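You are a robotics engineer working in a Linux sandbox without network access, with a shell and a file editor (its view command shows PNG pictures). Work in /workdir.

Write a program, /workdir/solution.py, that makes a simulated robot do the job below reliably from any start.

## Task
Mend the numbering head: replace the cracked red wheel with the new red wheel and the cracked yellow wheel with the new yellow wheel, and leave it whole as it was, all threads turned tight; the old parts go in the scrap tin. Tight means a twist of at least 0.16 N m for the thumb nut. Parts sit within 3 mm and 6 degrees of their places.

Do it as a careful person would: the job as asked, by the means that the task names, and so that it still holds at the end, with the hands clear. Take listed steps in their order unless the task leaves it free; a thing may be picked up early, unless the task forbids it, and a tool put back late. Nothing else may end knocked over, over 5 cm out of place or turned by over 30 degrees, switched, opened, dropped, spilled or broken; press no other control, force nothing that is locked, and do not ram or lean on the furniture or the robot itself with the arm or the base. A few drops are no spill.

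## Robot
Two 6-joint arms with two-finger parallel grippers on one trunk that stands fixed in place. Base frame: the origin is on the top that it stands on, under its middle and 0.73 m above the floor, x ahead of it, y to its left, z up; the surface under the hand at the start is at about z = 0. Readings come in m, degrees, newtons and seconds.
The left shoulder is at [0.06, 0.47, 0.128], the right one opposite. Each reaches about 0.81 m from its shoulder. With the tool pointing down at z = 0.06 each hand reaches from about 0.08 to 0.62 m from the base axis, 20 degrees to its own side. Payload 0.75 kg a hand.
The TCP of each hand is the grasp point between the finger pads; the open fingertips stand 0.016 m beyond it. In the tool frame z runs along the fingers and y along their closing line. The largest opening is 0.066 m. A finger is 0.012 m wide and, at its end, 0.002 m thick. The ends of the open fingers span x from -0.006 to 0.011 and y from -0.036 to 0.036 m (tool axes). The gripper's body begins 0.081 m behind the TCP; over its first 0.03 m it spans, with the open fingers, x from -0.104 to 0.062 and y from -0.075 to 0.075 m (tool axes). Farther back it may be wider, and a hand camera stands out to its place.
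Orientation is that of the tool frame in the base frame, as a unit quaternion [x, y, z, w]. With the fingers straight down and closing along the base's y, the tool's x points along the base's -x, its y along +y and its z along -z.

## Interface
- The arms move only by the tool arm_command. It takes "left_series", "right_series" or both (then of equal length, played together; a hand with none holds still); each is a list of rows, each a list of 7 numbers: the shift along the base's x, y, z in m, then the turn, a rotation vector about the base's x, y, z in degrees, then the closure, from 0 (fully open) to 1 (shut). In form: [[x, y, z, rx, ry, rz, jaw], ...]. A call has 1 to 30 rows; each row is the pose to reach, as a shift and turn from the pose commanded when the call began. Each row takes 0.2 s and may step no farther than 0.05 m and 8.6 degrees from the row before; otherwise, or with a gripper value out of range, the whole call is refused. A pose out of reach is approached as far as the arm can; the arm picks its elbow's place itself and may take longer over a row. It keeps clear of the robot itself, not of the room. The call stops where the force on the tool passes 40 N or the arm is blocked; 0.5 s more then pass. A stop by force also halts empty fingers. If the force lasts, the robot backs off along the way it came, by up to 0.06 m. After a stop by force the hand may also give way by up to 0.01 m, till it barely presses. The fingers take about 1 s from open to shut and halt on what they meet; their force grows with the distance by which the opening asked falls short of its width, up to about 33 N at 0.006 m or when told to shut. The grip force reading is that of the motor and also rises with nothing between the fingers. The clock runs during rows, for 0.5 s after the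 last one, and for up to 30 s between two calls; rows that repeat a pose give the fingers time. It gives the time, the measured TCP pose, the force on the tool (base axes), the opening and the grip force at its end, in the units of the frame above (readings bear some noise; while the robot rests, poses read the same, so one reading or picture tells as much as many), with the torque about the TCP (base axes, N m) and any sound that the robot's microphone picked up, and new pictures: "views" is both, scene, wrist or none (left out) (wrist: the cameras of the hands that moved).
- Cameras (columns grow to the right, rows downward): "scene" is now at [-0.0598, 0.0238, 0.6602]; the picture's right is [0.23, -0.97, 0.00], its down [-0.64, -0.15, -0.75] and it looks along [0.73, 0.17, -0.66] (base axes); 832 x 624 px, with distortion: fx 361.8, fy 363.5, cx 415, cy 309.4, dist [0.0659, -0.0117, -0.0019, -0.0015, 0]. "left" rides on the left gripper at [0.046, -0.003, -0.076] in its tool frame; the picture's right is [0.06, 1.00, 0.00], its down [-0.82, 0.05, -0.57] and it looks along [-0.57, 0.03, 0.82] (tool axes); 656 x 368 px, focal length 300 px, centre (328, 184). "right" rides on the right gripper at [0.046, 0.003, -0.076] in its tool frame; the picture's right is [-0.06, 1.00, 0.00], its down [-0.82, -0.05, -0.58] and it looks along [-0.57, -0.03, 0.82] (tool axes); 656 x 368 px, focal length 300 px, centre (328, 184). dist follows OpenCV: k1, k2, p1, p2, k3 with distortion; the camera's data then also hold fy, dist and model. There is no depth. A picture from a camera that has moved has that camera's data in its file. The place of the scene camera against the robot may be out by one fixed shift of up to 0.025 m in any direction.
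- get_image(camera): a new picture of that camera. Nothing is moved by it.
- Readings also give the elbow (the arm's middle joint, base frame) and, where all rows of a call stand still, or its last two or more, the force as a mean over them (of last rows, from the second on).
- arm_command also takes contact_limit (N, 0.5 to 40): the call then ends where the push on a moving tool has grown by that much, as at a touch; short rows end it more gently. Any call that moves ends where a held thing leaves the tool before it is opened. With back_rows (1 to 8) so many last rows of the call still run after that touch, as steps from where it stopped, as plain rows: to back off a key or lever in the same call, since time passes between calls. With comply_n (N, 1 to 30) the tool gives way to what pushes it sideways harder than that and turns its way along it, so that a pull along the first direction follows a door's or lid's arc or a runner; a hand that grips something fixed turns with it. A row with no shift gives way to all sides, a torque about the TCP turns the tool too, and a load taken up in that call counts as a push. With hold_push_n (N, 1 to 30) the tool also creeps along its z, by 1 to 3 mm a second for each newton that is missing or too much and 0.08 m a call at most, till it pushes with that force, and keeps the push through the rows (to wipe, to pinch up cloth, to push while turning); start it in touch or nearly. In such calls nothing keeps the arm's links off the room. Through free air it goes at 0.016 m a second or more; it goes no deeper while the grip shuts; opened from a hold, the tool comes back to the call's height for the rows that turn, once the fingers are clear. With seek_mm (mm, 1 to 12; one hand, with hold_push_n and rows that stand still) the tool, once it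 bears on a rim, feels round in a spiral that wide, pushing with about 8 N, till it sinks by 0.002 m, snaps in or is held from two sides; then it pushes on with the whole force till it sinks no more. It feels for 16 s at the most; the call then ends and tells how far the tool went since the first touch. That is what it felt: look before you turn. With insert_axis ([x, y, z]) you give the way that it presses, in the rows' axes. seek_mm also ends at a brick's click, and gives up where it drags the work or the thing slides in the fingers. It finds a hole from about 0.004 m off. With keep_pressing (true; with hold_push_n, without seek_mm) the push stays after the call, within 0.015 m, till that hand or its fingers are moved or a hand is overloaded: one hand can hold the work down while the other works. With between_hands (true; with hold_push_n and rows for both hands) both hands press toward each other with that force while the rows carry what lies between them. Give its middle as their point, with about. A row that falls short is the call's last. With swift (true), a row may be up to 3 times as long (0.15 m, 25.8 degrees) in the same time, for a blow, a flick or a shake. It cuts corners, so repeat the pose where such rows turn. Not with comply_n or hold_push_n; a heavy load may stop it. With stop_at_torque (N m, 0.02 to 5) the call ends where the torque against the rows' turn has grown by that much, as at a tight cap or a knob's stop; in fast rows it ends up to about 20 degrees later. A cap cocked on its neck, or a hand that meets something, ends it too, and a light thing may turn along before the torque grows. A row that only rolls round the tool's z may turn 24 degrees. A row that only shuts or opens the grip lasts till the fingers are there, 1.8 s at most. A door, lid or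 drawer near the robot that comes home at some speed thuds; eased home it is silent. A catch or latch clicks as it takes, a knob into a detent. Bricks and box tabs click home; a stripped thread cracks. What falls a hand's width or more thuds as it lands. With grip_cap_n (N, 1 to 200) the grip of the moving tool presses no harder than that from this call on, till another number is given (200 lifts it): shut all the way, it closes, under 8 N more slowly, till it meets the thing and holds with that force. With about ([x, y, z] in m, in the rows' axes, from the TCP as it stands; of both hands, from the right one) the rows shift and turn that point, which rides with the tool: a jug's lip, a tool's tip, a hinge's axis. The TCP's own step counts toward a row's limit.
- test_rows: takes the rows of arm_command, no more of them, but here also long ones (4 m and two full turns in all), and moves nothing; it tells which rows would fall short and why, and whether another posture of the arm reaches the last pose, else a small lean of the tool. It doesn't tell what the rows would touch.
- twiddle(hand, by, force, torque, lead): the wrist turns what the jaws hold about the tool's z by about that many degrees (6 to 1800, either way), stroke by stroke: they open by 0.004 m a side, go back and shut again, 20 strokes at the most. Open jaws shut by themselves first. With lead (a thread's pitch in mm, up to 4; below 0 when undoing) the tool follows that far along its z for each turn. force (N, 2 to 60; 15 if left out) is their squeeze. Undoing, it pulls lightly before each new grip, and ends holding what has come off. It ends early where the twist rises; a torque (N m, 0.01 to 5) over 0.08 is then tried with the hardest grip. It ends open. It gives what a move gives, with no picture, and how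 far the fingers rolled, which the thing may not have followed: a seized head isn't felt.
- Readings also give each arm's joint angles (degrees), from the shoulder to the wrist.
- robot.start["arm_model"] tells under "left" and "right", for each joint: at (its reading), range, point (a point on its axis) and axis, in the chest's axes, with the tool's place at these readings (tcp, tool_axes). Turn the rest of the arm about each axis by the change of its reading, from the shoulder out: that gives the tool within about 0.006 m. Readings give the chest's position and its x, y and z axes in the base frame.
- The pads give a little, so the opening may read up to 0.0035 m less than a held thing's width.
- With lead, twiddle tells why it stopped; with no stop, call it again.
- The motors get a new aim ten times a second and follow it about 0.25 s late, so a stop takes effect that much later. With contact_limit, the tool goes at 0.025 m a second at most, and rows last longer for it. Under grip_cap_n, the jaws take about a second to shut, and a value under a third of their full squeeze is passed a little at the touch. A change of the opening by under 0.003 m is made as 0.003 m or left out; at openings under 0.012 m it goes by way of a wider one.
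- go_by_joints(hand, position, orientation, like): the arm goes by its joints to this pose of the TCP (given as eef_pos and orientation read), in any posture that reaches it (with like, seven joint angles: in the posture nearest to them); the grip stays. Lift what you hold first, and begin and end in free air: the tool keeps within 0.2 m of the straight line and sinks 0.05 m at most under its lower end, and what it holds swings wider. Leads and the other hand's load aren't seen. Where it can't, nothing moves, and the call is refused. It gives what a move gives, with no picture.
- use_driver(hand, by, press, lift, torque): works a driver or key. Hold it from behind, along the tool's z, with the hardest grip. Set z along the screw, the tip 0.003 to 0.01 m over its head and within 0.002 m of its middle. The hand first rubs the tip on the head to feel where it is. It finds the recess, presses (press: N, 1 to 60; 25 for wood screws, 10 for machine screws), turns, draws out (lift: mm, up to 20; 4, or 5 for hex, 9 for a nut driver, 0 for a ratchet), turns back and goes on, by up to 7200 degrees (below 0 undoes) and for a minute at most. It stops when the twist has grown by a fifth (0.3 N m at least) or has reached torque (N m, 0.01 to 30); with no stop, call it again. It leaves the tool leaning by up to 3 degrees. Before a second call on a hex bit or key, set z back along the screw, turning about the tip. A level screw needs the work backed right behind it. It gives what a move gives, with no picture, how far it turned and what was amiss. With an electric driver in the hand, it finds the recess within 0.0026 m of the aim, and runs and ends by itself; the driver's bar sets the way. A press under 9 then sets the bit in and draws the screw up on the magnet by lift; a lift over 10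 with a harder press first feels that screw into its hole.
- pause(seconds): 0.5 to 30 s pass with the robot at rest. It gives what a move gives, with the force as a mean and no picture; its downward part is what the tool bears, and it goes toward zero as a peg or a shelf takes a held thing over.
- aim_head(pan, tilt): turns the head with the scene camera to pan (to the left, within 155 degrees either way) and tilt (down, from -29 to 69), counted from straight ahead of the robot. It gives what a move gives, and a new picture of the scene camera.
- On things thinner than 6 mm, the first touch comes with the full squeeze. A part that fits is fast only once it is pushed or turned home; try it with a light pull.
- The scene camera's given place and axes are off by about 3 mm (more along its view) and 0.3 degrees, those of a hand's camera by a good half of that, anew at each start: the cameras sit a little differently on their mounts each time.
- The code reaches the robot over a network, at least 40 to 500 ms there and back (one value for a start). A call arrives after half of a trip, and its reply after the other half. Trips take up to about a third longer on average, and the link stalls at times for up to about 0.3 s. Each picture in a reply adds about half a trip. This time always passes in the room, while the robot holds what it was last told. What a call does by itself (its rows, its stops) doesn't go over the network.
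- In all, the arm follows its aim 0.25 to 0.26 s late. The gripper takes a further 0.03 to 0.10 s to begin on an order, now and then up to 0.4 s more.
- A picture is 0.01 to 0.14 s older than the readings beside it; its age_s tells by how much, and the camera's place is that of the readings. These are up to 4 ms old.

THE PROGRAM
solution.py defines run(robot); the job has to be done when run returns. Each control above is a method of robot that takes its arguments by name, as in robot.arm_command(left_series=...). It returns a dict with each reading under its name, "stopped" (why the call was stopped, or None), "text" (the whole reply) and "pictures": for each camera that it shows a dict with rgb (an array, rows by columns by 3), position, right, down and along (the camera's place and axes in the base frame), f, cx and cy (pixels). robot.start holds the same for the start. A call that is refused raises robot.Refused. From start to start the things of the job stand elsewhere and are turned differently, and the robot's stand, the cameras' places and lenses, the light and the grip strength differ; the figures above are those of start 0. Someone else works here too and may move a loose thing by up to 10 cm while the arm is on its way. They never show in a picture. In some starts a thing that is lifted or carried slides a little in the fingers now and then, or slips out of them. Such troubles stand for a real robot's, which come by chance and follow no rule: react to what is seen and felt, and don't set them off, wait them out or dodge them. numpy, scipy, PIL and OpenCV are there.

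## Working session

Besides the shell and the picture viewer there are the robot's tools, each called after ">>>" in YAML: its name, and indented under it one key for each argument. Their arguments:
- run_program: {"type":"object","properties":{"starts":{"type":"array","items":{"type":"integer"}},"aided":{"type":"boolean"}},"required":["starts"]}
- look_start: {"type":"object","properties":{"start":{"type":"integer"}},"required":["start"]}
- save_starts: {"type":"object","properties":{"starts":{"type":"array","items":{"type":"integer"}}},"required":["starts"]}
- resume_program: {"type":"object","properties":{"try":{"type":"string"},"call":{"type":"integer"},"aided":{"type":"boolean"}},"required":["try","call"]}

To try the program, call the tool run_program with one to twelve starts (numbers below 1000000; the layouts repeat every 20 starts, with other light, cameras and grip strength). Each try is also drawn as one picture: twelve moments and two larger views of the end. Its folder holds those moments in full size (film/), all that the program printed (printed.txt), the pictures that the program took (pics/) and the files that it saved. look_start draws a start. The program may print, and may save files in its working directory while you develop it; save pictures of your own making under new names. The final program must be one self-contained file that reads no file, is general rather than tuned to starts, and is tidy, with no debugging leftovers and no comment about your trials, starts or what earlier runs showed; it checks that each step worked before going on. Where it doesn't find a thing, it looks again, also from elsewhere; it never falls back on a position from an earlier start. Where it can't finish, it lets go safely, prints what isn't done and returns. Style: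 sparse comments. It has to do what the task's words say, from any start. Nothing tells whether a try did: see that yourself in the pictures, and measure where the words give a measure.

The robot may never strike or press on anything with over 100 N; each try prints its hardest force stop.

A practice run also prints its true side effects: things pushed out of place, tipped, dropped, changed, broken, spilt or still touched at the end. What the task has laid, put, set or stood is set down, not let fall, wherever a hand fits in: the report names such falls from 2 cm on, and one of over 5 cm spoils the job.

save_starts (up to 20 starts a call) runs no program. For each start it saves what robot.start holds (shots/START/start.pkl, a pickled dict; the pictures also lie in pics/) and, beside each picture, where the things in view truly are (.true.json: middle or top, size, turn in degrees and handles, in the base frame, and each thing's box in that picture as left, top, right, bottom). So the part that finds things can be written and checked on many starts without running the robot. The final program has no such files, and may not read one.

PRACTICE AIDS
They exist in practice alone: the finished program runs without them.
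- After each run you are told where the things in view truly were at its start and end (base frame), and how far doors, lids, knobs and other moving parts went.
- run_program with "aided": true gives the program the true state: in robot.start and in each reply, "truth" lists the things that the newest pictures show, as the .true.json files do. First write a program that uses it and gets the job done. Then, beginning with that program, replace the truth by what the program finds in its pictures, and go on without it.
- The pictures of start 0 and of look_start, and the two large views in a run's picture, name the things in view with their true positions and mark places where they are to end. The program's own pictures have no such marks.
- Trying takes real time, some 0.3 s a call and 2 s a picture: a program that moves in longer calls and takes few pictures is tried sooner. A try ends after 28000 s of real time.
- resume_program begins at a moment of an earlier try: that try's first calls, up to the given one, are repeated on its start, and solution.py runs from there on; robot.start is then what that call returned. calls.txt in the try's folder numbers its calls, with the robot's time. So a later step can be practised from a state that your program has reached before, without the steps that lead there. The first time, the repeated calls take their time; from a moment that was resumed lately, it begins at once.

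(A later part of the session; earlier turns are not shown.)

```bash
cd /workdir && sed -n 1,400p src/e_job.py
```

```text
CRUISE = 0.165
THREAD_TOP = 102.5
STROKE = 156
PUSH = 7
TIGHT = 0.16
PATIENCE = 6


class Job(Bench):
    def __init__(self, robot):
        super().__init__()
        self.robot = robot
        self.hands = [Hand(robot, side) for side in ('left', 'right')]
        self.worker = self.doubt = self.trouble = None
        self.offset = np.zeros(3)
        self.shunned = []
        self.surveyed = self.inspected = self.tight = False

    # Moving about

    def cruise(self):
        return CRUISE + (0.01 if self.head is None else self.head[2, 3])

    def park(self, hand):
        if not hand.parked:
            hand.rise(self.cruise())
            hand.go(down(np.clip(hand.twist(hand.T), -120, 120), [0.28, hand.shoulder[1], 0.27]))
            hand.parked = True

    def travel(self, hand, goal):
        """Takes a hand to above the goal, clear of the head, with the other hand out of its way."""
        for other in self.hands:
            if other is not hand:
                self.park(other)
        hand.parked = False
        goal = pose([*goal[:2, 3], max(self.cruise(), goal[2, 3])], goal)
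        if apart(goal, hand.T) > 0.01 or abs(hand.twist(goal) - hand.twist(hand.T)) > 10:
            hand.rise(self.cruise())
            if not hand.anchored:
                hand.anchor()
            if not hand.calibrated:
                hand.calibrate()
            hand.go(goal)

    def glance(self, hand, goal):
        """A picture of what lies under the goal, taken from the side so that the held part does not hide it."""
        hand.rise(self.cruise())
        self.travel(hand, min((goal @ pose([0, y, 0]) for y in (-0.09, 0.09)),
                              key=lambda T: abs(hand.lack(T) + 0.15) + (abs(hand.twist(T)) > 165)))
        return self.see_held(hand)

    def easiest(self, hand, tools, opening, without=None):
        """Of some poses for the tool, the number of the one with room that needs least roll, and its room."""
        rooms = self.clearance(np.array([apply(hand.within_reach(T), gripper(opening)) for T in tools]), without)
        twists = np.array([hand.twist(T) for T in tools])
        rooms[np.abs(twists) > 160] = -1
        best = int(np.argmax(rooms.clip(max=0.02) - 1e-5 * np.abs(twists - hand.twist(hand.T))))
        return best, rooms[best]

    def reacher(self, hand, W, slack=0.005):
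        """The hand itself if it reaches a place, else the one that comes nearest."""
        tool = down(0, W[:3, 3] + [0, 0, 0.02])
        return hand if hand.lack(tool) < slack else min(self.hands, key=lambda other: other.lack(tool))

    # Looking

    def overviews(self):
        """Scene pictures from several aims of the head, with both arms out of the way."""
        for pan, tilt in ((0, 55), (20, 48), (-20, 60)):
            for hand in self.hands:
                self.park(hand)
            view = View(self.robot.aim_head(pan=pan, tilt=tilt)['pictures']['scene'])
            view.T = pose(self.offset) @ view.T
            keep(view, name='scene')
            yield view

    def spot_head(self, view):
        level = self.board if self.head is None else self.on_board(self.board[:2, 3], heading(self.board))
        score, W = search(view, self.head_solids(), level, self.s, 0.25, range(0, 360, 9),
                          handicap=lambda points: self.beyond(points) > 0)[0]
        trace(view, 'head', self.head_solids(), W, self.s, score)
        if score > 0.33:
            self.head = W
        return score > 0.33

    def note_head(self, view, fits, trust):
        """Takes the best of some fits as the head's pose, and its axis as upright."""
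        hand = self.worker
        W, q = max(fits, key=quality)
        trace(view, 'head', self.head_solids(5), W, self.s, q)
        if q < 0.55:
            raise Trouble('the head is not where it was')
        seen = inv(view.T) @ W
        hand.level(W[:3, 2], trust)
        view.T = hand.T @ hand.mount
        self.head = levelled(view.T @ seen, [0, 0, 0.1 * self.s])
        log('    head', show(self.head), 'skew', rotvec(hand.skew))
        return view

    def catch_head(self):
        """Measures the head while the tilt of the hand's readings is still unknown."""
        view, solids = self.worker.look(), self.head_solids()
        tilts = [pose(R=rot([x, y, 0])) for x, y in ((0, 0), (3, 0), (-3, 0), (0, 3), (0, -3))]
        starts = [search(view, solids, self.head @ tilt, self.s, 0.06, range(-12, 13, 4))[0][1] for tilt in tilts]
        return self.note_head(view, [fit(view, solids, start, self.s, (0.02, 6), (12, 8, 4, 2), [0, 0, 0.1 * self.s])
                                     for start in starts], 1.0)

    def track_head(self, view, radius, unsure=0):
        """Fits of the head near its last place, with up to so many of its topmost parts left out."""
        turns = np.arange(-round(radius / 0.01), round(radius / 0.01) + 1) * 2.5
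        for count in range(max(len(self.stack[:5]) - unsure, 0), len(self.stack[:5]) + 1):
            solids = self.head_solids(count)
            for start in self.head, search(view, solids, self.head, self.s, radius, turns)[0][1]:
                yield fit(view, solids, start, self.s, (0.005, 1.5), (8, 4, 2), [0, 0, 0.1 * self.s])

    def see_head(self, radius=0.008, unsure=0):
        view = self.worker.look()
        return self.note_head(view, self.track_head(view, radius, unsure), 0.3 if unsure else 0.7)

    def find_head(self, see):
        """Brings the empty hand over the head to see it; failing that, looks for it from afar first."""
        hand, views = self.worker, self.overviews()
        while True:
            hand.spread(SPAN)
            hand.rise(self.cruise())
            self.travel(hand, down(hand.bearing(self.head) + 20, self.head[:3, 3]))
            try:
                return see()
            except Trouble:
                if not any(self.spot_head(view) for view in views):
                    raise

    def survey(self):
        if not any(self.find_board(view) and self.spot_head(view) for view in self.overviews()):
            raise Trouble('the head is not in sight')
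        coarse = self.head
        self.gauge()
        self.offset = self.offset + self.head[:3, 3] - coarse[:3, 3]
        self.board = pose(self.head[:3, 3] - coarse[:3, 3]) @ self.board
        for view in self.overviews():
            for part in (self.red, self.yellow):
                part.at = next(iter(self.places(view, part, self.on_board(self.board[:2, 3]), 0.5)), part.at)
            if self.find_tin(view) and self.red.at is not None and self.yellow.at is not None:
                self.surveyed = True
                return
        raise Trouble('the tin or a new wheel is not in sight')

    def gauge(self):
        """Measures the head's scale from two pictures half a turn of the wrist apart."""
        def ray(view):
            return view.T[:3, 3], self.on_shaft(100)[:3, 3] - view.T[:3, 3]

        hand = self.worker = min(self.hands, key=lambda hand: hand.lack(down(0, self.on_shaft(160)[:3, 3])))
        self.find_head(self.catch_head)
        hand.settle(down(hand.bearing(self.head) + 20, self.on_shaft(160)[:3, 3]), 0.004, 0.008, 2, tries=2)
        a, u = ray(self.see_head())
        hand.roll(-180)
        b, v = ray(self.catch_head())
        factor = (b - a) @ (u - v) / ((u - v) @ (u - v))
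        log('GAUGE', self.s * factor, (a + factor * u - b - factor * v) / MM)
        if not 0.85 < self.s * factor < 1.1:
            raise Trouble('the size of the head could not be measured')
        self.s *= factor
        self.head[:3, 3] = b + factor * v - [0, 0, 0.1 * self.s]

    def guesses(self, part):
        """Where to look for a loose part: where it was, where the scene camera sees its like, all over the board."""
        if part.at is not None:
            yield part.at
        yield from self.places(next(self.overviews()), part, self.on_board(self.board[:2, 3]), 0.5)
        last = self.head if part.at is None else part.at
        yield from sorted((self.on_board(p) for p in self.board_points(0.05, 0.14)), key=lambda W: apart(W, last))

    def locate(self, hand, part):
        """Searches until a hand's camera has a loose part; returns that hand."""
        for guess in self.guesses(part):
            for _ in range(2):
                finder = self.reacher(hand, guess)
                yaw = finder.bearing(guess) + np.clip(finder.twist(finder.T), -150, 150)
                height = self.cruise() + 0.08 * (self.beyond(guess[:3, 3]) > 0.02)
                finder.spread(SPAN)
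                finder.rise(height)
                self.travel(finder, down(yaw, [*guess[:2, 3], height]) @ pose([0.025, 0, 0]))
                W = self.recognise(finder.look(), part, self.on_board(guess[:2, 3]), 0.12)
                if W is None:
                    break
                if apart(W, guess) < 0.03:
                    self.note_place(part, W)
                    return finder
                guess = W
        raise Trouble(f'the {part.name} is nowhere to be seen')

    def note_place(self, part, W):
        """Keeps count of a wheel's digits as long as it has not been moved."""
        if part.shape is wheel and part.at is not None:
            turn = wrap(heading(W) - heading(part.at))
            W = W @ yawed(wrap(turn, 36) - turn)
            part.oriented &= apart(W, part.at) < 0.02 and abs(wrap(turn, 36)) < 11
        part.at = W

    def sight(self, hand, part):
        """Measures a part once more from close by."""
        if part in self.stack:
            if not self.see_on_shaft(self.see_head(), part, [part.level]):
                raise Trouble(f'the {part.name} is not on the shaft')
            return
        view = hand.look()
        start = part.at if lean(part.at) > LEANS else levelled(part.at)
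        starts = start, search(view, part.solids, start, self.s, 0.012)[0][1]
        W, q = self.refine(view, part, starts, tilt=6 if lean(part.at) > LEANS else 2)
        trace(view, part.name, part.solids, W, self.s, q)
        if q < 0.5 or not self.coloured(view, part, W):
            raise Trouble(f'the {part.name} is not where it was')
        twin = {self.red: self.old_red, self.yellow: self.old_yellow}.get(part)
        if twin and is_cracked(view, W, self.s):
            twin.at, twin.scrapped, part.at, part.oriented = W, False, None, False
            raise Trouble(f'the {twin.name} lies in place of the {part.name}')
        self.note_place(part, W)

    def orient(self, hand, part):
        """Reads the digits on a wheel's rim from a slant."""
        tools = [down(a, part.at[:3, 3] + [0, 0, 0.075]) @ pose([0.09, 0, 0]) for a in range(0, 360, 30)]
        tools = [T for T in tools if self.beyond(T[:3, 3]) < 0.01] or tools
        for _ in range(min(3, len(tools))):
            tool = tools.pop(self.easiest(hand, tools, SPAN + 0.02)[0])
            self.travel(hand, tool)
            hand.go(tool)
            view = hand.look()
            start = search(view, part.solids, levelled(part.at), self.s, 0.02)[0][1]
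            W, q = fit(view, part.solids, start, self.s, (0.01, (2, 2, 1)), (6, 3, 2))
            W, match, lead = read_digits(view, W, self.s)
            trace(view, part.name, part.solids, W, self.s, q)
            log('  digits', match, lead)
            if q < 0.5:
                raise Trouble(f'the {part.name} is not where it was')
            if match > 0.55 and lead > 0.08:
                part.at = part.at @ yawed(36 * round(wrap(heading(W) - heading(part.at)) / 36))
                part.oriented = True
                return
        raise Trouble(f'the digits of the {part.name} cannot be read')

    def see_tin(self, view):
        """Measures the tin in a hand's picture; if it is not there, looks for it from afar and returns False."""
        solids = tin(*self.tin_size)
        score, W = search(view, solids, self.tin, 1, 0.025, range(-6, 7, 2))[0]
        W, q = fit(view, solids, W, 1, ((0.01, 0.01, 0.004), (1.5, 1.5, 3)))
        trace(view, 'tin', solids, W, 1, q)
        log('  tin score', score)
        if q + score > 1.0:
            self.tin = self.on_board(W[:2, 3], heading(W))
        elif not any(self.find_tin(view) for view in self.overviews()):
            raise Trouble('the tin is not in sight')
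        return q + score > 1.0

    def see_held(self, hand):
        """Measures how the part sits in the fingers; returns the picture with the part blanked out."""
        view, part = hand.look(), hand.part
        pivot = [0, 0, 0.01]
        slid = [pose([x, 0, z]) @ hand.taken for x, z in ((0, 0), (0.004, 0), (-0.004, 0), (0, 0.004))]
        W, q = max((fit(view, part.solids, hand.T @ H, self.s, (0.004, (0.2, 0.2, 3)), (10, 5, 3), pivot) for H in slid),
                   key=quality)
        swung = [hand.T @ pose([0, 0, 0.01], rot([0, a, 0])) @ up(-0.01) @ inv(hand.T) @ W for a in (-14, 0, 14)]
        loose, better = max((fit(view, part.solids, start, self.s, (0.005, 10), (12, 6, 3), pivot) for start in swung),
                            key=quality)
        log('  held', show(pose(R=DOWN) @ inv(hand.T) @ W), 'loose q%.2f' % better, show(pose(R=DOWN) @ inv(hand.T) @ loose))
        if better > q + 0.04 and lean(inv(W) @ loose) > 3:
            W, q = loose, better
        trace(view, 'held ' + part.name, part.solids, W, self.s, q)
        if q > 0.45:
            hand.hold = inv(hand.T) @ W
        self.blank(view, part.solids, W)
        return view

    # Taking and putting down

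    def grasp(self, hand, part, yaw):
        """Comes down on a part, looking on the way, and shuts the fingers on it."""
        log('== grasp', part.name, hand.side, yaw)
        grip = part.grip(yaw, self.s)
        hand.spread(part.opening(self.s))
        self.travel(hand, self.place(part) @ grip)
        if part in self.stack:
            self.sight(hand, part)
        for height, tol in ((0.05, 0.008), (0.018, 0.003)):
            if hand.T[2, 3] > (self.place(part) @ grip)[2, 3] + 1.5 * height:
                hand.settle(up(height) @ self.place(part) @ grip, tol, 0.3 * height, 3, tries=3)
                self.sight(hand, part)
        hand.settle(up(0.001) @ self.place(part) @ grip, ztol=0.0015)
        self.clasp(hand, part, part.at if part.at is not None and lean(part.at) > LEANS else self.place(part), grip)

    def clasp(self, hand, part, W, grip):
        hand.shut(40 if part is self.nut else 28)
        if abs(hand.width - part.width * MM * self.s) > 0.0035:
            raise Trouble(f'the fingers missed the {part.name}')
        seen = inv(hand.T) @ W
        swing = rotvec(seen @ grip)[1]
        hand.hold = hand.taken = pose(seen[:3, 3] * [1, 0, 1], rot([0, swing, 0]) @ grip[:3, :3].T)
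        hand.part, hand.full, part.at = part, hand.width, None
        log('  taken', show(pose(R=DOWN) @ hand.hold))

    def release(self, hand, opening):
        hand.part, hand.balks = None, 0
        hand.open(opening)

    def fitting(self, part):
        """The grips with which the fingers pass the guide pin and the wrist has room."""
        yaws = (162, -162, 18, -18) if part.shape is wheel else part.grips
        return [yaw for yaw in yaws if abs(self.worker.twist(self.head @ part.grip(yaw, self.s))) < 150]

    def height(self):
        """The level of the worker's part, in design mm."""
        return ((self.worker.T @ self.worker.hold)[2, 3] - self.head[2, 3]) / MM / self.s

    def draw(self, level=SHAFT_TOP + 8, step=0.008):
        """Draws the held part up the shaft, too gently to lift the block; False if it holds fast."""
        hand, start = self.worker, self.height()
        line = hand.read[:2, 3].copy()
        for _ in range(30):
            if self.height() > level:
                return True
            hand.shift([*(line - hand.read[:2, 3]) / 3, step if self.height() < start + 7 else 0.014])
            if self.height() > SHAFT_TOP + 8 and hand.part in self.stack:
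                self.stack.remove(hand.part)
            if hand.force[2] < -6.5:
                hand.shift([0, 0, -step])
                break
        return False

    def take_off(self, part):
        """Lifts a part a little, rocks it so that the one below does not cling to it, and draws it off."""
        if part is self.nut:
            return self.unscrew()
        hand, self.doubt = self.worker, part
        self.grasp(hand, part, min(self.fitting(part), key=lambda yaw: abs(
            hand.twist(self.head @ part.grip(yaw, self.s)) - hand.twist(hand.T))))
        part.oriented = part.seated or part.shape is not wheel
        if self.draw(self.height() + 3, 0.006):
            hand.wobble(4)
        if not self.draw():
            raise Trouble(f'the {part.name} sticks on the shaft')

    def get(self, hand, part):
        """Brings a loose part into the hand, by way of a free spot where it cannot be gripped as needed."""
        for _ in range(3):
            finder = self.locate(hand, part)
            if part.cracked and self.in_tin(part.at):
                return
            leans = lean(part.at) > LEANS
            if finder is hand and not leans and (part.cracked or hand.lack(self.place(part) @ part.grip(0, self.s)) < 0.005):
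                if not part.oriented and not part.cracked:
                    self.orient(hand, part)
                yaw, room = self.best_grip(hand, part, part.grips if part.cracked else self.fitting(part))
                if room > 0.006:
                    return self.grasp(hand, part, yaw)
            across = sorted(part.grips, key=lambda yaw: abs((self.place(part) @ part.grip(yaw, self.s))[:3, 1] @ part.at[:3, 2]))
            yaw, room = self.best_grip(finder, part, across[:2] if leans else across)
            if room < -0.004:
                raise Trouble(f'there is no room to grip the {part.name}')
            self.grasp(finder, part, yaw)
            self.put_aside(finder, hand)
        raise Trouble(f'the {part.name} cannot be gripped as needed')

    def turn_over(self, giver):
        """Passes the held part to the other hand, fingertips to fingertips; returns that hand."""
        part, taker = giver.part, next(hand for hand in self.hands if hand is not giver)
        log('== turn over', part.name)
        self.park(taker)
        taker.spread(part.opening(self.s))
        for hand, gap in ((giver, 0.02), (taker, 0.13)):
            side = np.sign(hand.shoulder[1])
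            hand.parked = False
            hand.rise(self.cruise())
            hand.go(down(36, [0.21, side * gap, 0.28]))
            hand.shift(w=[-90 * side, 0, 0])
            log(hand.joints)
        W = giver.T @ giver.hold @ part.over
        for gap in (0.05, 0.03, 0.018, 0.018, 0):
            view = taker.look()
            view.T = inv(W) @ view.T
            start = search(view, part.solids, pose(), self.s, 0.01 + gap, (-12, 0, 12))[0][1]
            seen, q = self.refine(view, part, [start], tilt=6)
            trace(view, part.name, part.solids, seen, self.s, q)
            if q < 0.5:
                raise Trouble(f'the {part.name} is not seen in the {giver.side} hand')
            W = W @ seen
            grip = min((part.grip(yaw, self.s) for yaw in part.grips), key=lambda T: np.linalg.norm(taker.off(W @ T)[1]))
            log('  rel', show(inv(W) @ taker.T), show(grip))
            taker.shift(*taker.off(W @ up(gap) @ grip), step=0.01)
        log('  rel', show(inv(W) @ taker.T), show(grip))
        keep(taker.look())
        self.clasp(taker, part, W, grip)
        self.release(giver, SPAN)
        return taker

    def best_grip(self, hand, part, yaws):
        best, room = self.easiest(hand, [self.place(part) @ part.grip(yaw, self.s) for yaw in yaws],
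                                  part.opening(self.s), part)
        log('  grip', yaws[best], 'room', room)
```

```bash
cd /workdir && sed -n 401,900p src/e_job.py; cat src/z_log.py dev/x_flip.py dev/collar.py dev/strip.py
```

```text
        return yaws[best], room

    def put_aside(self, hand, taker):
        """Lays the held part on bare baize, within reach of the hand that will take it next."""
        part = hand.part
        log('== put aside', part.name)
        spots = self.board_points(0.04, 0.01)
        spots[:, 2] = self.head[2, 3]
        space = np.vstack([circle(0.015, 0.005, 4), circle(0.036, 0.005, 16), circle(0.065, 0.1, 24)])
        room = self.clearance(spots[:, None] + space)
        lack = {h: np.array([h.lack(down(0, p + [0, 0, 0.03])) for p in spots]) for h in self.hands}
        score = room.clip(max=0.035) + 10 * room.clip(max=0) - 0.03 * np.linalg.norm(spots - self.head[:3, 3], axis=1)
        score -= sum(np.interp(lack[h], (-0.53, -0.33, -0.06, -0.005, 0.5), (0.2, 0, 0, 0.005, 1)) for h in (hand, taker))
        if hand is taker:
            score -= 0.3 * (0.06 - np.maximum(*lack.values())).clip(0)
        for _ in range(5):
            spot = spots[np.argmax(score - sum(np.linalg.norm(spots - bad, axis=1) < 0.04 for bad in self.shunned[-5:]))]
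            self.shunned.append(spot)
            tools = [down(a, spot + [0, 0, 0.02]) for a in range(0, 360, 15)]
            tool = tools[self.easiest(hand, tools, part.opening(self.s))[0]]
            if self.bare(self.glance(hand, tool), spot):
                break
        self.travel(hand, tool)
        self.lower(hand, tool, spot[2], hand.width + 0.016)
        self.shunned.clear()
        part.oriented &= lean(part.at) < LEANS or part.shape is not wheel
        part.at = levelled(part.at) if lean(part.at) < 45 else self.on_board(spot)

    def bare(self, view, spot):
        points = spot + np.vstack([circle(r, 0.005, round(r * 3000)) for r in np.arange(0.003, 0.035, 0.002)])
        uv = view.pixels(points[self.beyond(points) < -0.03])
        edges = np.linalg.norm(sample(view.grain, uv), axis=1) * view.is_free(uv) > 0.55
        keep(view, name='bare', uv=uv[view.is_free(uv)][::5], q=edges.mean())
        log('  bare', view.n, edges.mean(), view.is_free(uv).mean())
        return edges.mean() < 0.03

    def lower(self, hand, tool, floor, opening):
        """Lowers the held part at the tool's place until it touches the floor, and lets go.

        Each failure widens what passes for the floor, so that the hand gets rid of the part in the end."""
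        part, slack = hand.part, 0.008 + 0.008 * hand.balks
        hand.balks += 1
        corners = np.vstack([solid.points for solid in part.solids]) * self.s
        tool = hand.within_reach(tool)
        tool = up(floor - apply(tool @ hand.hold, corners)[:, 2].min()) @ tool
        if hand.T[2, 3] > tool[2, 3] + slack + 0.052:
            hand.settle(up(slack + 0.032) @ tool, 0.005, 0.02, 4, tries=2)
        hand.settle(up(slack + 0.004) @ tool, 0.003, 0.005, 2, tries=3)
        for _ in range(4):
            if hand.shift([0, 0, -0.03], step=0.004, contact_limit=5) and hand.T[2, 3] < tool[2, 3] + slack:
                break
        else:
            raise Trouble(f'something is in the way of the {part.name}')
        log('  down', (hand.T[2, 3] - tool[2, 3]) / MM, show(hand.T @ hand.hold))
        part.at = hand.T @ hand.hold
        self.release(hand, opening)
        self.doubt = None
        hand.rise(hand.T[2, 3] + 0.04)

    # The steps of the job

    def strip(self, part):
        self.take_off(part)
        self.inspected = False
        taker = self.reacher(self.worker, self.berth(part), 0.02) if part.cracked else self.worker
        if not part.cracked or taker is not self.worker:
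            self.put_aside(self.worker, taker)

    def berth(self, part):
        """The place for a cracked wheel: the far end of the tin, or midway in the room that the other one leaves."""
        end = self.tin_size[0] * MM / 2
        for other in self.parts:
            if other is not part and other.at is not None and self.in_tin(other.at):
                x = (inv(self.tin) @ other.at)[0, 3]
                return self.tin @ pose([(x - math.copysign(end + 0.015, x)) / 2, 0, 0])
        return max((self.tin @ pose([side * (end - 0.037), 0, 0]) for side in (-1, 1)), key=lambda W: apart(W, self.head))

    def scrap(self, part):
        hand = self.worker if self.worker.part is part else self.reacher(self.worker, self.berth(part), 0.02)
        if hand.part is not part:
            self.get(hand, part)
        if hand.part is part:
            log('== scrap', part.name)
            self.lay_in_tin(hand)
            hand.rise(self.cruise())
            view = hand.look()
            W = self.recognise(view, part, part.at, 0.03)
            if W is None or not self.see_tin(view) or not self.in_tin(W):
                raise Trouble(f'the {part.name} does not lie in the tin')
            part.at = W
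            tell(part.name, 'scrap tin')
        part.scrapped = True

    def lay_in_tin(self, hand):
        part = hand.part
        for _ in range(3):
            tools = [self.berth(part) @ down(a, [0, 0, 0.025]) for a in (0, 180)]
            yaw = 180 * self.easiest(hand, tools, hand.width + 0.008)[0]
            if self.see_tin(self.glance(hand, self.tin @ down(yaw) @ pose([0.065, 0, 0]))):
                break
        else:
            raise Trouble('the tin is not where it was')
        self.travel(hand, self.berth(part) @ down(yaw))
        hand.settle(self.berth(part) @ down(yaw, [0, 0, 0.07]), 0.004, 0.01, 3, tries=3)
        view, solids = self.see_held(hand), tin(*self.tin_size)
        W, q = max((fit(view, solids, self.tin @ pose([0, y, z]), 1, ((0.001, 0.004, 0.004), (1, 1, 2)), (8, 4))
                    for y in np.arange(-0.009, 0.01, 0.003) for z in (-0.005, 0, 0.005)), key=quality)
        trace(view, 'tin', solids, W, 1, q)
        if q < 0.4:
            raise Trouble('the tin is not where it was')
        self.tin = self.on_board(W[:2, 3], heading(W))
        hand.settle(self.berth(part) @ down(yaw, [0, 0, 0.052]), 0.002, 0.005, 2, tries=3)
        self.lower(hand, self.berth(part) @ down(yaw, [0, 0, 0.025]), self.tin[2, 3] + 0.004, hand.width + 0.008)

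    def mount(self, part):
        hand = self.worker
        self.get(hand, part)
        self.bring_over_shaft()
        self.slide_down(part.seat)
        self.release(hand, part.opening(self.s))
        hand.rise(hand.T[2, 3] + 0.035)
        seen = self.see_on_shaft(self.see_head(), part, [part.seat])
        tell(part.name, 'service block')
        if not seen or not part.seated:
            raise Trouble(f'the {part.name} does not sit right')
        self.doubt = None

    def bring_over_shaft(self):
        hand, part = self.worker, self.worker.part
        log('== bring', part.name)
        self.doubt = part
        view = self.glance(hand, self.on_shaft(SHAFT_TOP) @ inv(hand.hold))
        W, q = max(self.track_head(view, 0.012), key=quality)
        trace(view, 'head', self.head_solids(), W, self.s, q)
        if q < 0.55 or apart(W @ up(0.1), self.head) > 0.008:
            raise Trouble('the head is not where it was')
        self.travel(hand, self.on_shaft(SHAFT_TOP) @ inv(hand.hold))
        hand.settle(self.on_shaft(SHAFT_TOP + 20) @ inv(hand.hold), 0.002, 0.005, 1, tries=3)
        self.see_held(hand)
        if lean(hand.hold) > 12 or np.linalg.norm((hand.hold - hand.taken)[:3, 3]) > 0.006:
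            raise Trouble(f'the {part.name} has slid in the fingers')
        hand.settle(self.on_shaft(SHAFT_TOP + 6) @ inv(hand.hold), 0.0008, 0.0025, 1, tries=3)

    def slide_down(self, seat):
        """Lowers the held part along the shaft, feeling for the way where it catches."""
        hand, part = self.worker, self.worker.part
        spirals = [3, 3, 4.5, 4.5, 6]
        for _ in range(26):
            d, w = hand.off(self.on_shaft(seat) @ inv(hand.hold))
            steer = 0.6 * (self.height() > SHAFT_TOP)
            step = 0.004 if self.height() > 92 else 0.014
            hand.shift([*steer * d[:2], -np.clip(0.002 - d[2], 0.002, step)], w / 2, step=0.006)
            log('  rel', show(inv(self.head) @ hand.T @ hand.hold), 'level', self.height(), 'seat', seat)
            if self.height() < seat + 2.2 and hand.force[2] > 4.5 or self.height() < seat - 4:
                self.stack.append(part)
                part.level, part.turn = seat, 0.0
                return
            if hand.force[2] > 6:
                if not spirals:
                    break
                hand.shift(rest=3, hold_push_n=6, seek_mm=spirals.pop(0))
        self.draw()
        raise Trouble(f'the {part.name} does not go down the shaft')

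    def nut_yaw(self, twist):
        return self.worker.bearing(self.head) + twist - heading(self.head)

    def grip_nut(self, twist):
        """Takes the nut with the wrist wound up, and bears down so that the loose block stays put."""
        self.doubt = self.nut
        self.worker.rise(self.cruise())
        self.grasp(self.worker, self.nut, self.nut_yaw(twist))
        self.worker.shift(rest=7, hold_push_n=PUSH)

    def turn_nut(self, twist, **options):
        return self.worker.roll(twist - self.worker.twist(self.worker.T), hold_push_n=PUSH, **options)

    def unscrew(self):
        hand, loose = self.worker, 0
        for _ in range(18):
            self.grip_nut(-STROKE)
            if not loose:
                before = hand.read
                self.turn_nut(45 - STROKE)
                loose = int(abs(hand.torque[2]) < 0.14 and apart(before, hand.read) < 0.003)
            if loose:
                self.turn_nut(STROKE)
                loose += 1
                if (self.nut.level > THREAD_TOP - 2 or loose > 6) and self.draw(step=0.004):
                    return
            self.release(hand, self.nut.opening(self.s))
        raise Trouble('the thumb nut does not come off')

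    def screw_on(self):
        hand, part = self.worker, self.nut
        if part not in self.stack:
            self.get(hand, part)
            turn = yawed(heading(inv(hand.hold)[:3, :3] @ DOWN) - self.nut_yaw(STROKE - 15))
            hand.hold, hand.taken = hand.hold @ turn, hand.taken @ turn
            self.bring_over_shaft()
            self.slide_down(THREAD_TOP)
        log('== screw')
        for _ in range(14):
            if hand.part is None:
                self.grip_nut(STROKE)
            near = part.level < part.seat + 3.5
            tight = self.turn_nut(-STROKE, turn=6 if near else 23, stop_at_torque=0.12) and near and self.tighten()
            self.release(hand, part.opening(self.s))
            if tight:
                break
        else:
            raise Trouble('the thumb nut does not get tight')
        hand.rise(hand.T[2, 3] + 0.03)
        self.sight(hand, part)
        tell(part.name, 'service block')
        self.tight, self.doubt = True, None

    def tighten(self):
        """Turns the nut on in small steps; True if it then bears well over the twist that is asked."""
        hand, twists = self.worker, [0.0]
        while np.mean(twists[-2:]) < 1.8 * TIGHT and len(twists) < 12 and hand.twist(hand.T) > -169:
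            hand.roll(-2, rest=1, hold_push_n=PUSH)
            twists.append(hand.torque[2])
        return np.mean(twists[-2:]) > 1.55 * TIGHT

    def empty_hands(self):
        for hand in sorted(self.hands, key=lambda hand: hand.part is not None):
            part = hand.part
            if part is not None and part not in self.stack:
                hand.part = None
                hand.shift(rest=1)
                if hand.width > hand.full - 0.008:
                    hand.part, doubt = part, self.doubt
                    self.put_aside(hand, hand)
                    self.doubt = doubt
                    continue
                part.at = self.on_board(hand.T[:2, 3])
                part.oriented = part.shape is not wheel
            if not hand.parked:
                self.release(hand, max(hand.width, hand.full + 0.012))
                hand.rise(self.cruise())

    def recover(self):
        """Leaves both hands empty and clear, and finds out what became of the part that was being handled."""
        self.empty_hands()
        if self.doubt is not None:
            self.inspect()

    def inspect(self):
        """Measures the head anew and looks which parts are on its shaft."""
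        if self.doubt and self.doubt not in self.stack:
            self.stack.append(self.doubt)
            self.doubt.level = self.doubt.seat
        view = self.find_head(lambda: self.see_head(0.05, unsure=2))
        for part in self.stack[:-3:-1]:
            if self.see_on_shaft(view, part, np.arange(part.seat, SHAFT_TOP + 1, 4)):
                part.at = None
                break
            self.stack.pop()
            part.oriented &= part.at is not None or part.shape is not wheel
        self.inspected, self.doubt = True, None

    def steps(self):
        """What remains to be done, from how things stand now."""
        wanted = [self.white, self.red, self.blue, self.yellow, self.plate, self.nut]
        right = 0
        while right < len(self.stack) and self.stack[right] is wanted[right] and wanted[right].seated:
            right += 1
        steps = [('find the things', self.survey)] * (not self.surveyed)
        loose = [part for part in self.parts if part.cracked and not part.scrapped and part not in self.stack]
        for part in loose + self.stack[right:][::-1]:
            steps += [(f'take off the {part.name}', self.strip, part)] * (part in self.stack)
            steps += [(f'scrap the {part.name}', self.scrap, part)] * part.cracked
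        steps += [('check the stripped head', self.inspect)] * (not self.inspected)
        steps += [(f'put on the {part.name}', self.mount, part) for part in wanted[right:-1]]
        return steps + [('tighten the thumb nut', self.screw_on)] * (not self.tight)

    def attempt(self, step, *args):
        """Does a step or, if the last one failed, puts things straight instead; True if that worked."""
        try:
            if self.trouble:
                self.recover()
                self.trouble = None
            else:
                step(*args)
        except (Trouble, self.robot.Refused) as trouble:
            self.trouble = trouble
            log('TROUBLE', trouble)
            budget()
        return not self.trouble

    def run(self):
        failures = Counter()
        while self.steps():
            name, *step = self.steps()[0]
            log('=====', name)
            failures[name] += not self.attempt(*step)
            if failures[name] > PATIENCE:
                print(f'Stopped, as {self.trouble}. Not done: ' + ', '.join(step[0] for step in self.steps()) + '.')
                break
        for _ in range(PATIENCE):
            self.doubt = self.trouble = None
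            if self.attempt(self.withdraw):
                return
        print(f'The hands are not clear, as {self.trouble}.')

    def withdraw(self):
        self.empty_hands()
        for hand in self.hands:
            self.park(hand)


def run(robot):
    Job(robot).run()


import pickle, time, traceback, os
np.set_printoptions(precision=2, suppress=True, linewidth=220)
_LOG = open('log.txt', 'a')
_N = {'call': 0, 'truth': None}
def log(*a):
    print(*[round(float(x), 3) if isinstance(x, (float, np.floating)) else x for x in a], file=_LOG, flush=True)
def show(T):
    return None if T is None else [round(float(v), 1) for v in (*T[:3, 3] * 1000, *np.degrees(T[:2, 2]), heading(T if T[2, 2] > 0 else T[:3, :3] @ DOWN))]
def tell(*names):
    if _N['truth']: log('TRUTH', [(t['name'], t['centre'], t['yaw'], t['tilt']) for t in _N['truth'] if t['name'] in names and 'tilt' in t])
class Spy:
    def __init__(self, robot):
        self.r = robot; self.start = robot.start; self.Refused = robot.Refused; _N['truth'] = robot.start.get('truth')
        if len(self.start.get('pictures') or {}) < 3:
            self.start = dict(self.start, pictures={c: robot.get_image(camera=c)['pictures'][c] for c in ('left', 'right')})
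    def __getattr__(self, name):
        f = getattr(self.r, name)
        def call(**kw):
            _N['call'] += 1
            try:
                r = f(**kw)
            except self.Refused as e:
                log('  #%d REFUSED' % _N['call'], name, str(e)[:300]); raise
            if r.get('truth') is not None and r.get('pictures'): _N['truth'] = r['truth']
            if 't' in r and name != 'get_image':
                for side in ('left', 'right'):
                    rows = kw.get(side + '_series')
                    if rows or kw.get('hand') == side:
                        R = Rotation.from_quat(r[side + '_orientation']).as_matrix()
                        z = R[:, 2]
                        log('  #%d %.0f' % (_N['call'], r['t']), side[0].upper(), ('%dr' % len(rows), np.r_[np.array(rows[-1][:3]) * 1000, rows[-1][3:6]].round(1).tolist()) if rows else name,
                            '> p', (np.array(r[side + '_eef_pos']) * 1000).round(1).tolist(), 'z', np.degrees(z[:2]).round(1).tolist(), 'y%.1f' % heading(R @ DOWN), 'F', np.round(r.get(side + '_mean force', r[side + '_contact_force']), 1).tolist(), 'T%.2f' % r[side + '_wrist_torque'][2],
                            'w%.1f/%.0f' % (r[side + '_gripper_width'] * 1000, r[side + '_gripper_force']), rows and {k: v for k, v in kw.items() if 'series' not in k} or '', r['stopped'] or '',
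                            {k: v for k, v in r.items() if not k.startswith(('left_', 'right_', 'chest', 'head', 'text', 'truth', 'pictures', 'left joints', 'right joints', 'stopped')) and k != 't'} or '')
            for p in (r.get('pictures') or {}).values(): p['n'] = _N['call']
            return r
        return call
_View = View.__init__
def _view(self, pic):
    _View(self, pic); self.n = pic.get('n', 0); self.pic = {k: v for k, v in pic.items() if k != 'rgb'}; self.raw = pic['rgb']; self.truth = _N['truth']
View.__init__ = _view
def keep(view, **meta):
    os.makedirs('v', exist_ok=True)
    f = 'v/%04d' % view.n
    if not os.path.exists(f + '.png'): cv2.imwrite(f + '.png', view.raw[..., ::-1])
    with open(f + '.pkl', 'ab') as o: pickle.dump(dict(meta, pic=view.pic, T=view.T, truth=view.truth, free=cv2.imencode('.png', view.free)[1]), o)
def trace(view, name, solids, W, s, q, **meta):
    uv = outline(view, solids, W, s)[1]
    keep(view, name=name, W=W, s=s, q=q, uv=uv[view.is_free(uv)].astype(np.float32), **meta)
    log('  see', view.n, name, 'q%.2f' % q, show(W))
def budget():
    _N['bad'] = _N.get('bad', 0) + 1
    if _N['bad'] > BUDGET: raise RuntimeError('budget')
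BUDGET = 10
_run = run
def run(robot):
    t0, c0 = time.time(), time.process_time()
    try:
        _run(Spy(robot))
    except Exception:
        log(traceback.format_exc()); print(traceback.format_exc()[-80:])
    log('REAL', time.time() - t0, 'CPU', time.process_time() - c0, time.strftime('%X'))
def _run(robot):
    job = Job(robot)
    job.survey()
    def flip(part):
        hand = job.worker
        if part in job.stack: job.take_off(part)
        else: job.get(hand, part)
        job.put_aside(job.turn_over(hand), hand)
        job.locate(hand, part); tell(part.name)
        for h in (0.07, 0.04):
            hand.settle(down(heading(hand.T[:3,:3] @ DOWN), part.at[:3, 3] + [0, 0, h]), 0.004, 0.008, 3)
            job.sight(hand, part)
        done.append(part)
    done = []
    for part in job.red, job.yellow, job.nut:
        for _ in range(5):
            if part not in done: job.attempt(flip, part)
    job.withdraw()
exec(open('dev/lib.py').read())
def agree(v,solids,W,s):
    X,uv,n=outline(v,solids,W,s,1.0)
    return float(np.mean((sample(v.grain,uv)*np.c_[n[:,0]**2-n[:,1]**2,2*n[:,0]*n[:,1]]).sum(1)))
N=nut(); WH=wheel()
def hub(v,W,s):
    a,b=(v.median_tone(apply(W,c*MM*s)) for c in (circle(7.3,13.6),circle(16,11.5)))
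    return float(np.hypot(*(a-b)[1:]))
R=[];Q=[]
for run,n,m in list(records('02[01]_start*'))+list(records(sys.argv[1])):
    name=m.get('name','')
    if not('nut' in name or 'wheel' in name) or 'white' in name or m['q']<0.5 or 0.03<m['W'][2,3]<0.125: continue
    d=float(np.linalg.norm(m['T'][:3,3]-m['W'][:3,3]))
    t=[x['tilt'] for x in (m['truth'] or []) if x['name']==name.replace('held ','')]
    if 'nut' in name:
        if d>0.19: continue
        v=load(run,n,m); W=m['W']; s=m['s']
        a=[round(agree(v,N[2:],W@up(z*MM),s),2) for z in (0,3.6)]
        R.append((run,n,round(d,3),t,*a,round(a[1]-a[0],2)))
    else:
        Q.append((run,n,name,round(d,3),t,round(hub(load(run,n,m),m['W'],m['s']),2)))
A=np.array([r[4:] for r in R if r[0]<'022']); print(len(A)); print(np.percentile(A,[0,50,95,99,100],axis=0).T)
for r in R:
    if r[0]>'022': print(r)
print(len(Q))
for r in sorted([r for r in Q if not(r[4] and r[4][0]>60)],key=lambda r:r[-1])[:8]: print(r)
print([r[-1] for r in Q if r[4] and r[4][0]>120])
"""Builds the final solution.py from src/a-e without the development lines."""
import ast, glob, re, sys
src = ''.join(open(f).read() for f in sorted(glob.glob('/workdir/src/[a-e]_*.py')))
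drop = set()
for node in ast.walk(ast.parse(src)):
    if isinstance(node, ast.Expr) and isinstance(node.value, ast.Call) and getattr(node.value.func, 'id', '') in ('log', 'trace', 'keep', 'tell', 'budget'):
        drop |= set(range(node.lineno, node.end_lineno + 1))
out = '\n'.join(l for i, l in enumerate(src.split('\n'), 1) if i not in drop)
ast.parse(out)
assert not re.search(r'(?<![\w.])(log|trace|keep|tell|budget|show)\(', out)
open(sys.argv[1] if len(sys.argv) > 1 else '/workdir/solution.py', 'w').write(out)
print(len(out.split('\n')), 'lines', len(out), 'chars; longest', max(map(len, out.split('\n'))))
```

```bash
cd /workdir && ls; ls runs 2>/dev/null | tail -5; cat dev/lg.py; cat dev/ov.sh; cat dev/ed.py; cat dev/mk.sh; cat dev/lib.py; cat dev/vs.py
```

```text
dev
pics
runs
shots
solution.py
src
src_016
src_020
src_021
start0
024_start6
025_start46
026_start46
027_start46
028_start46
import sys,re
f=sys.argv[1]; a=int(sys.argv[2]) if len(sys.argv)>2 else 0; b=int(sys.argv[3]) if len(sys.argv)>3 else 10**9
n=0; out=[]
for l in open(f'runs/{f}/log.txt'):
    m=re.match(r'\s+#(\d+)',l)
    if m: n=int(m.group(1))
    if not a<=n<=b: continue
    l=l.rstrip()
    if 'aim-read' in l and out: out[-1]+=' A'+re.sub(r'\s+',' ',l.split('aim-read')[1]); continue
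    l=re.sub(r'(?<![\d.])-?0\.0(?!\d)','0',l).replace(', ',' ').replace("'","")
    l=re.sub(r'\s+',' ',l); l=re.sub(r'\{stopped in.*','',l)
    out.append(l)
print('\n'.join(x[:230] for x in out))
#!/bin/bash
# overview of a run: troubles and end
for d in /workdir/runs/$1_start*; do echo "--- $(basename $d)"; awk -v all="$2" '/^  #/{n=$1" "$2} /^=====/{step=$0} /^== /{sub_=$0} /TROUBLE/{print n, $0, "|", substr(step,7), "|", substr(sub_,4)} /REAL|Error|REFUSED/{print n,$0} all&&/^==/{print n,$0}' $d/log.txt | cut -c1-190; done
def sub(f,a,b):
    f='/workdir/src/'+{'a':'a_geom','b':'b_vision','c':'c_hand','d':'d_bench','e':'e_job','z':'z_log'}[f]+'.py'
    s=open(f).read(); assert s.count(a)==1,(f,a,s.count(a)); open(f,'w').write(s.replace(a,b))
def redef(f,name,new):
    import re
    f='/workdir/src/'+{'a':'a_geom','b':'b_vision','c':'c_hand','d':'d_bench','e':'e_job','z':'z_log'}[f]+'.py'
    L=open(f).read().split('\n'); i=[k for k,l in enumerate(L) if re.match(r'\s*(def|class) '+name+r'\b',l)]; assert len(i)==1,(name,i); i=i[0]
    ind=len(L[i])-len(L[i].lstrip()); j=i+1
    while j<len(L) and (not L[j].strip() or len(L[j])-len(L[j].lstrip())>ind): j+=1
    if new:
        while not L[j-1].strip(): j-=1
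    open(f,'w').write('\n'.join(L[:i]+(new.strip('\n').split('\n') if new else [])+L[j:]))
#!/bin/bash
cd /workdir && cat src/[a-e]_*.py src/z_log.py > solution.py && python -c "import ast;ast.parse(open('solution.py').read())" && (python -m pyflakes solution.py 2>/dev/null | head; true)
import sys,pickle,glob,json,os,time
sys.path.insert(0,'/workdir/dev')
from dbg import sheet
for _f in sorted(glob.glob('/workdir/src/[a-y]_*.py')): exec(compile(open(_f).read(),_f,'exec'))
np.set_printoptions(precision=2,suppress=True,linewidth=200)
def log(*a): pass
def trace(*a,**k): pass
def keep(*a,**k): pass
def tell(*a): pass
def show(T): return None if T is None else [round(float(v),1) for v in (*T[:3,3]*1000,*np.degrees(T[:2,2]),heading(T if T[2,2]>0 else T[:3,:3]@DOWN))]
def metas(run,n):
    f=open(f'/workdir/runs/{run}/v/{n:04d}.pkl','rb'); out=[]
    while True:
        try: out.append(pickle.load(f))
        except EOFError: return out
def load(run,n,m):
    v=View(dict(m['pic'],rgb=cv2.imread(f'/workdir/runs/{run}/v/{n:04d}.png')[...,::-1].copy()))
    v.free=cv2.imdecode(m['free'],0); v.T=m['T']; v.n=n; v.run=run; return v
def records(pat):
    for d in sorted(glob.glob('/workdir/runs/'+pat)):
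        run=os.path.basename(d)
        for f in sorted(glob.glob(d+'/v/*.pkl')):
            n=int(f[-8:-4])
            for m in metas(run,n): yield run,n,m
def truth(run): return pickle.load(open(f'/workdir/runs/{run}/truth.pkl','rb'))
def things(k,c='scene'): return {t['name']:t for t in json.load(open(f'/workdir/shots/{k}/pics/000_{c}.true.json'))['things'] if 'tilt' in t}
def draw(v,items=(),text='',sc=1,box=None):
    im=cv2.resize((255*(v.rgb/255)**0.75).astype(np.uint8),None,fx=sc,fy=sc,interpolation=cv2.INTER_CUBIC)
    for k,it in enumerate(items):
        uv=it if isinstance(it,np.ndarray) else outline(v,*it)[1]
        for u,w in uv[v.is_free(uv)]:
            x,y=int(round((u+.5)*sc-.5)),int(round((w+.5)*sc-.5)); d=2 if sc>1 else 1
            im[y:y+d,x:x+d]=[(0,255,0),(0,255,255),(255,0,255),(255,255,0)][k%4]
    if box is not None:
        b=(np.array(box)*sc).astype(int).clip(0); im=im[b[1]:b[3],b[0]:b[2]].copy()
    cv2.putText(im,text,(4,14),0,0.45,(255,255,255),1); return im
def save(ims,cols): sheet(ims,cols,'/workdir/pics/m.png')
import sys,pickle,cv2,numpy as np
sys.path.insert(0,'/workdir/dev')
from dbg import sheet
def metas(run,n):
    f=open(f'/workdir/runs/{run}/v/{n:04d}.pkl','rb'); out=[]
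    while True:
        try: out.append(pickle.load(f))
        except EOFError: return out
def draw(run,n,box=None,sc=2):
    im=cv2.imread(f'/workdir/runs/{run}/v/{n:04d}.png')[...,::-1]
    im=(255*(im/255)**0.75).astype(np.uint8)
    im=cv2.resize(im,None,fx=sc,fy=sc,interpolation=cv2.INTER_CUBIC)
    txt=f'{run} {n}'
    for k,m in enumerate(metas(run,n)):
        if 'q' in m: txt+=' q%.2f'%m['q']
        for u,v in m.get('uv',[]):
            x,y=int(round((u+.5)*sc-.5)),int(round((v+.5)*sc-.5))
            if 0<=x<im.shape[1]-1 and 0<=y<im.shape[0]-1: im[y:y+(2 if sc>1 else 1),x:x+(2 if sc>1 else 1)]=[(0,255,0),(0,255,255),(255,0,255),(255,255,0)][k%4]
    if box: im=im[int(box[1]*sc):int(box[3]*sc),int(box[0]*sc):int(box[2]*sc)].copy()
    cv2.putText(im,txt,(4,14),0,0.45,(255,255,255),1)
    return im
if __name__=='__main__':
    sc=float(sys.argv[1]); cols=int(sys.argv[2]); box=None if sys.argv[3]=='-' else list(map(int,sys.argv[3].split(',')))
    ims=[]
    for a in sys.argv[4:]:
        if a.isdigit(): ims.append(draw(run,int(a),box,sc))
        else: run=a
    sheet(ims,cols,'/workdir/pics/m.png')
```

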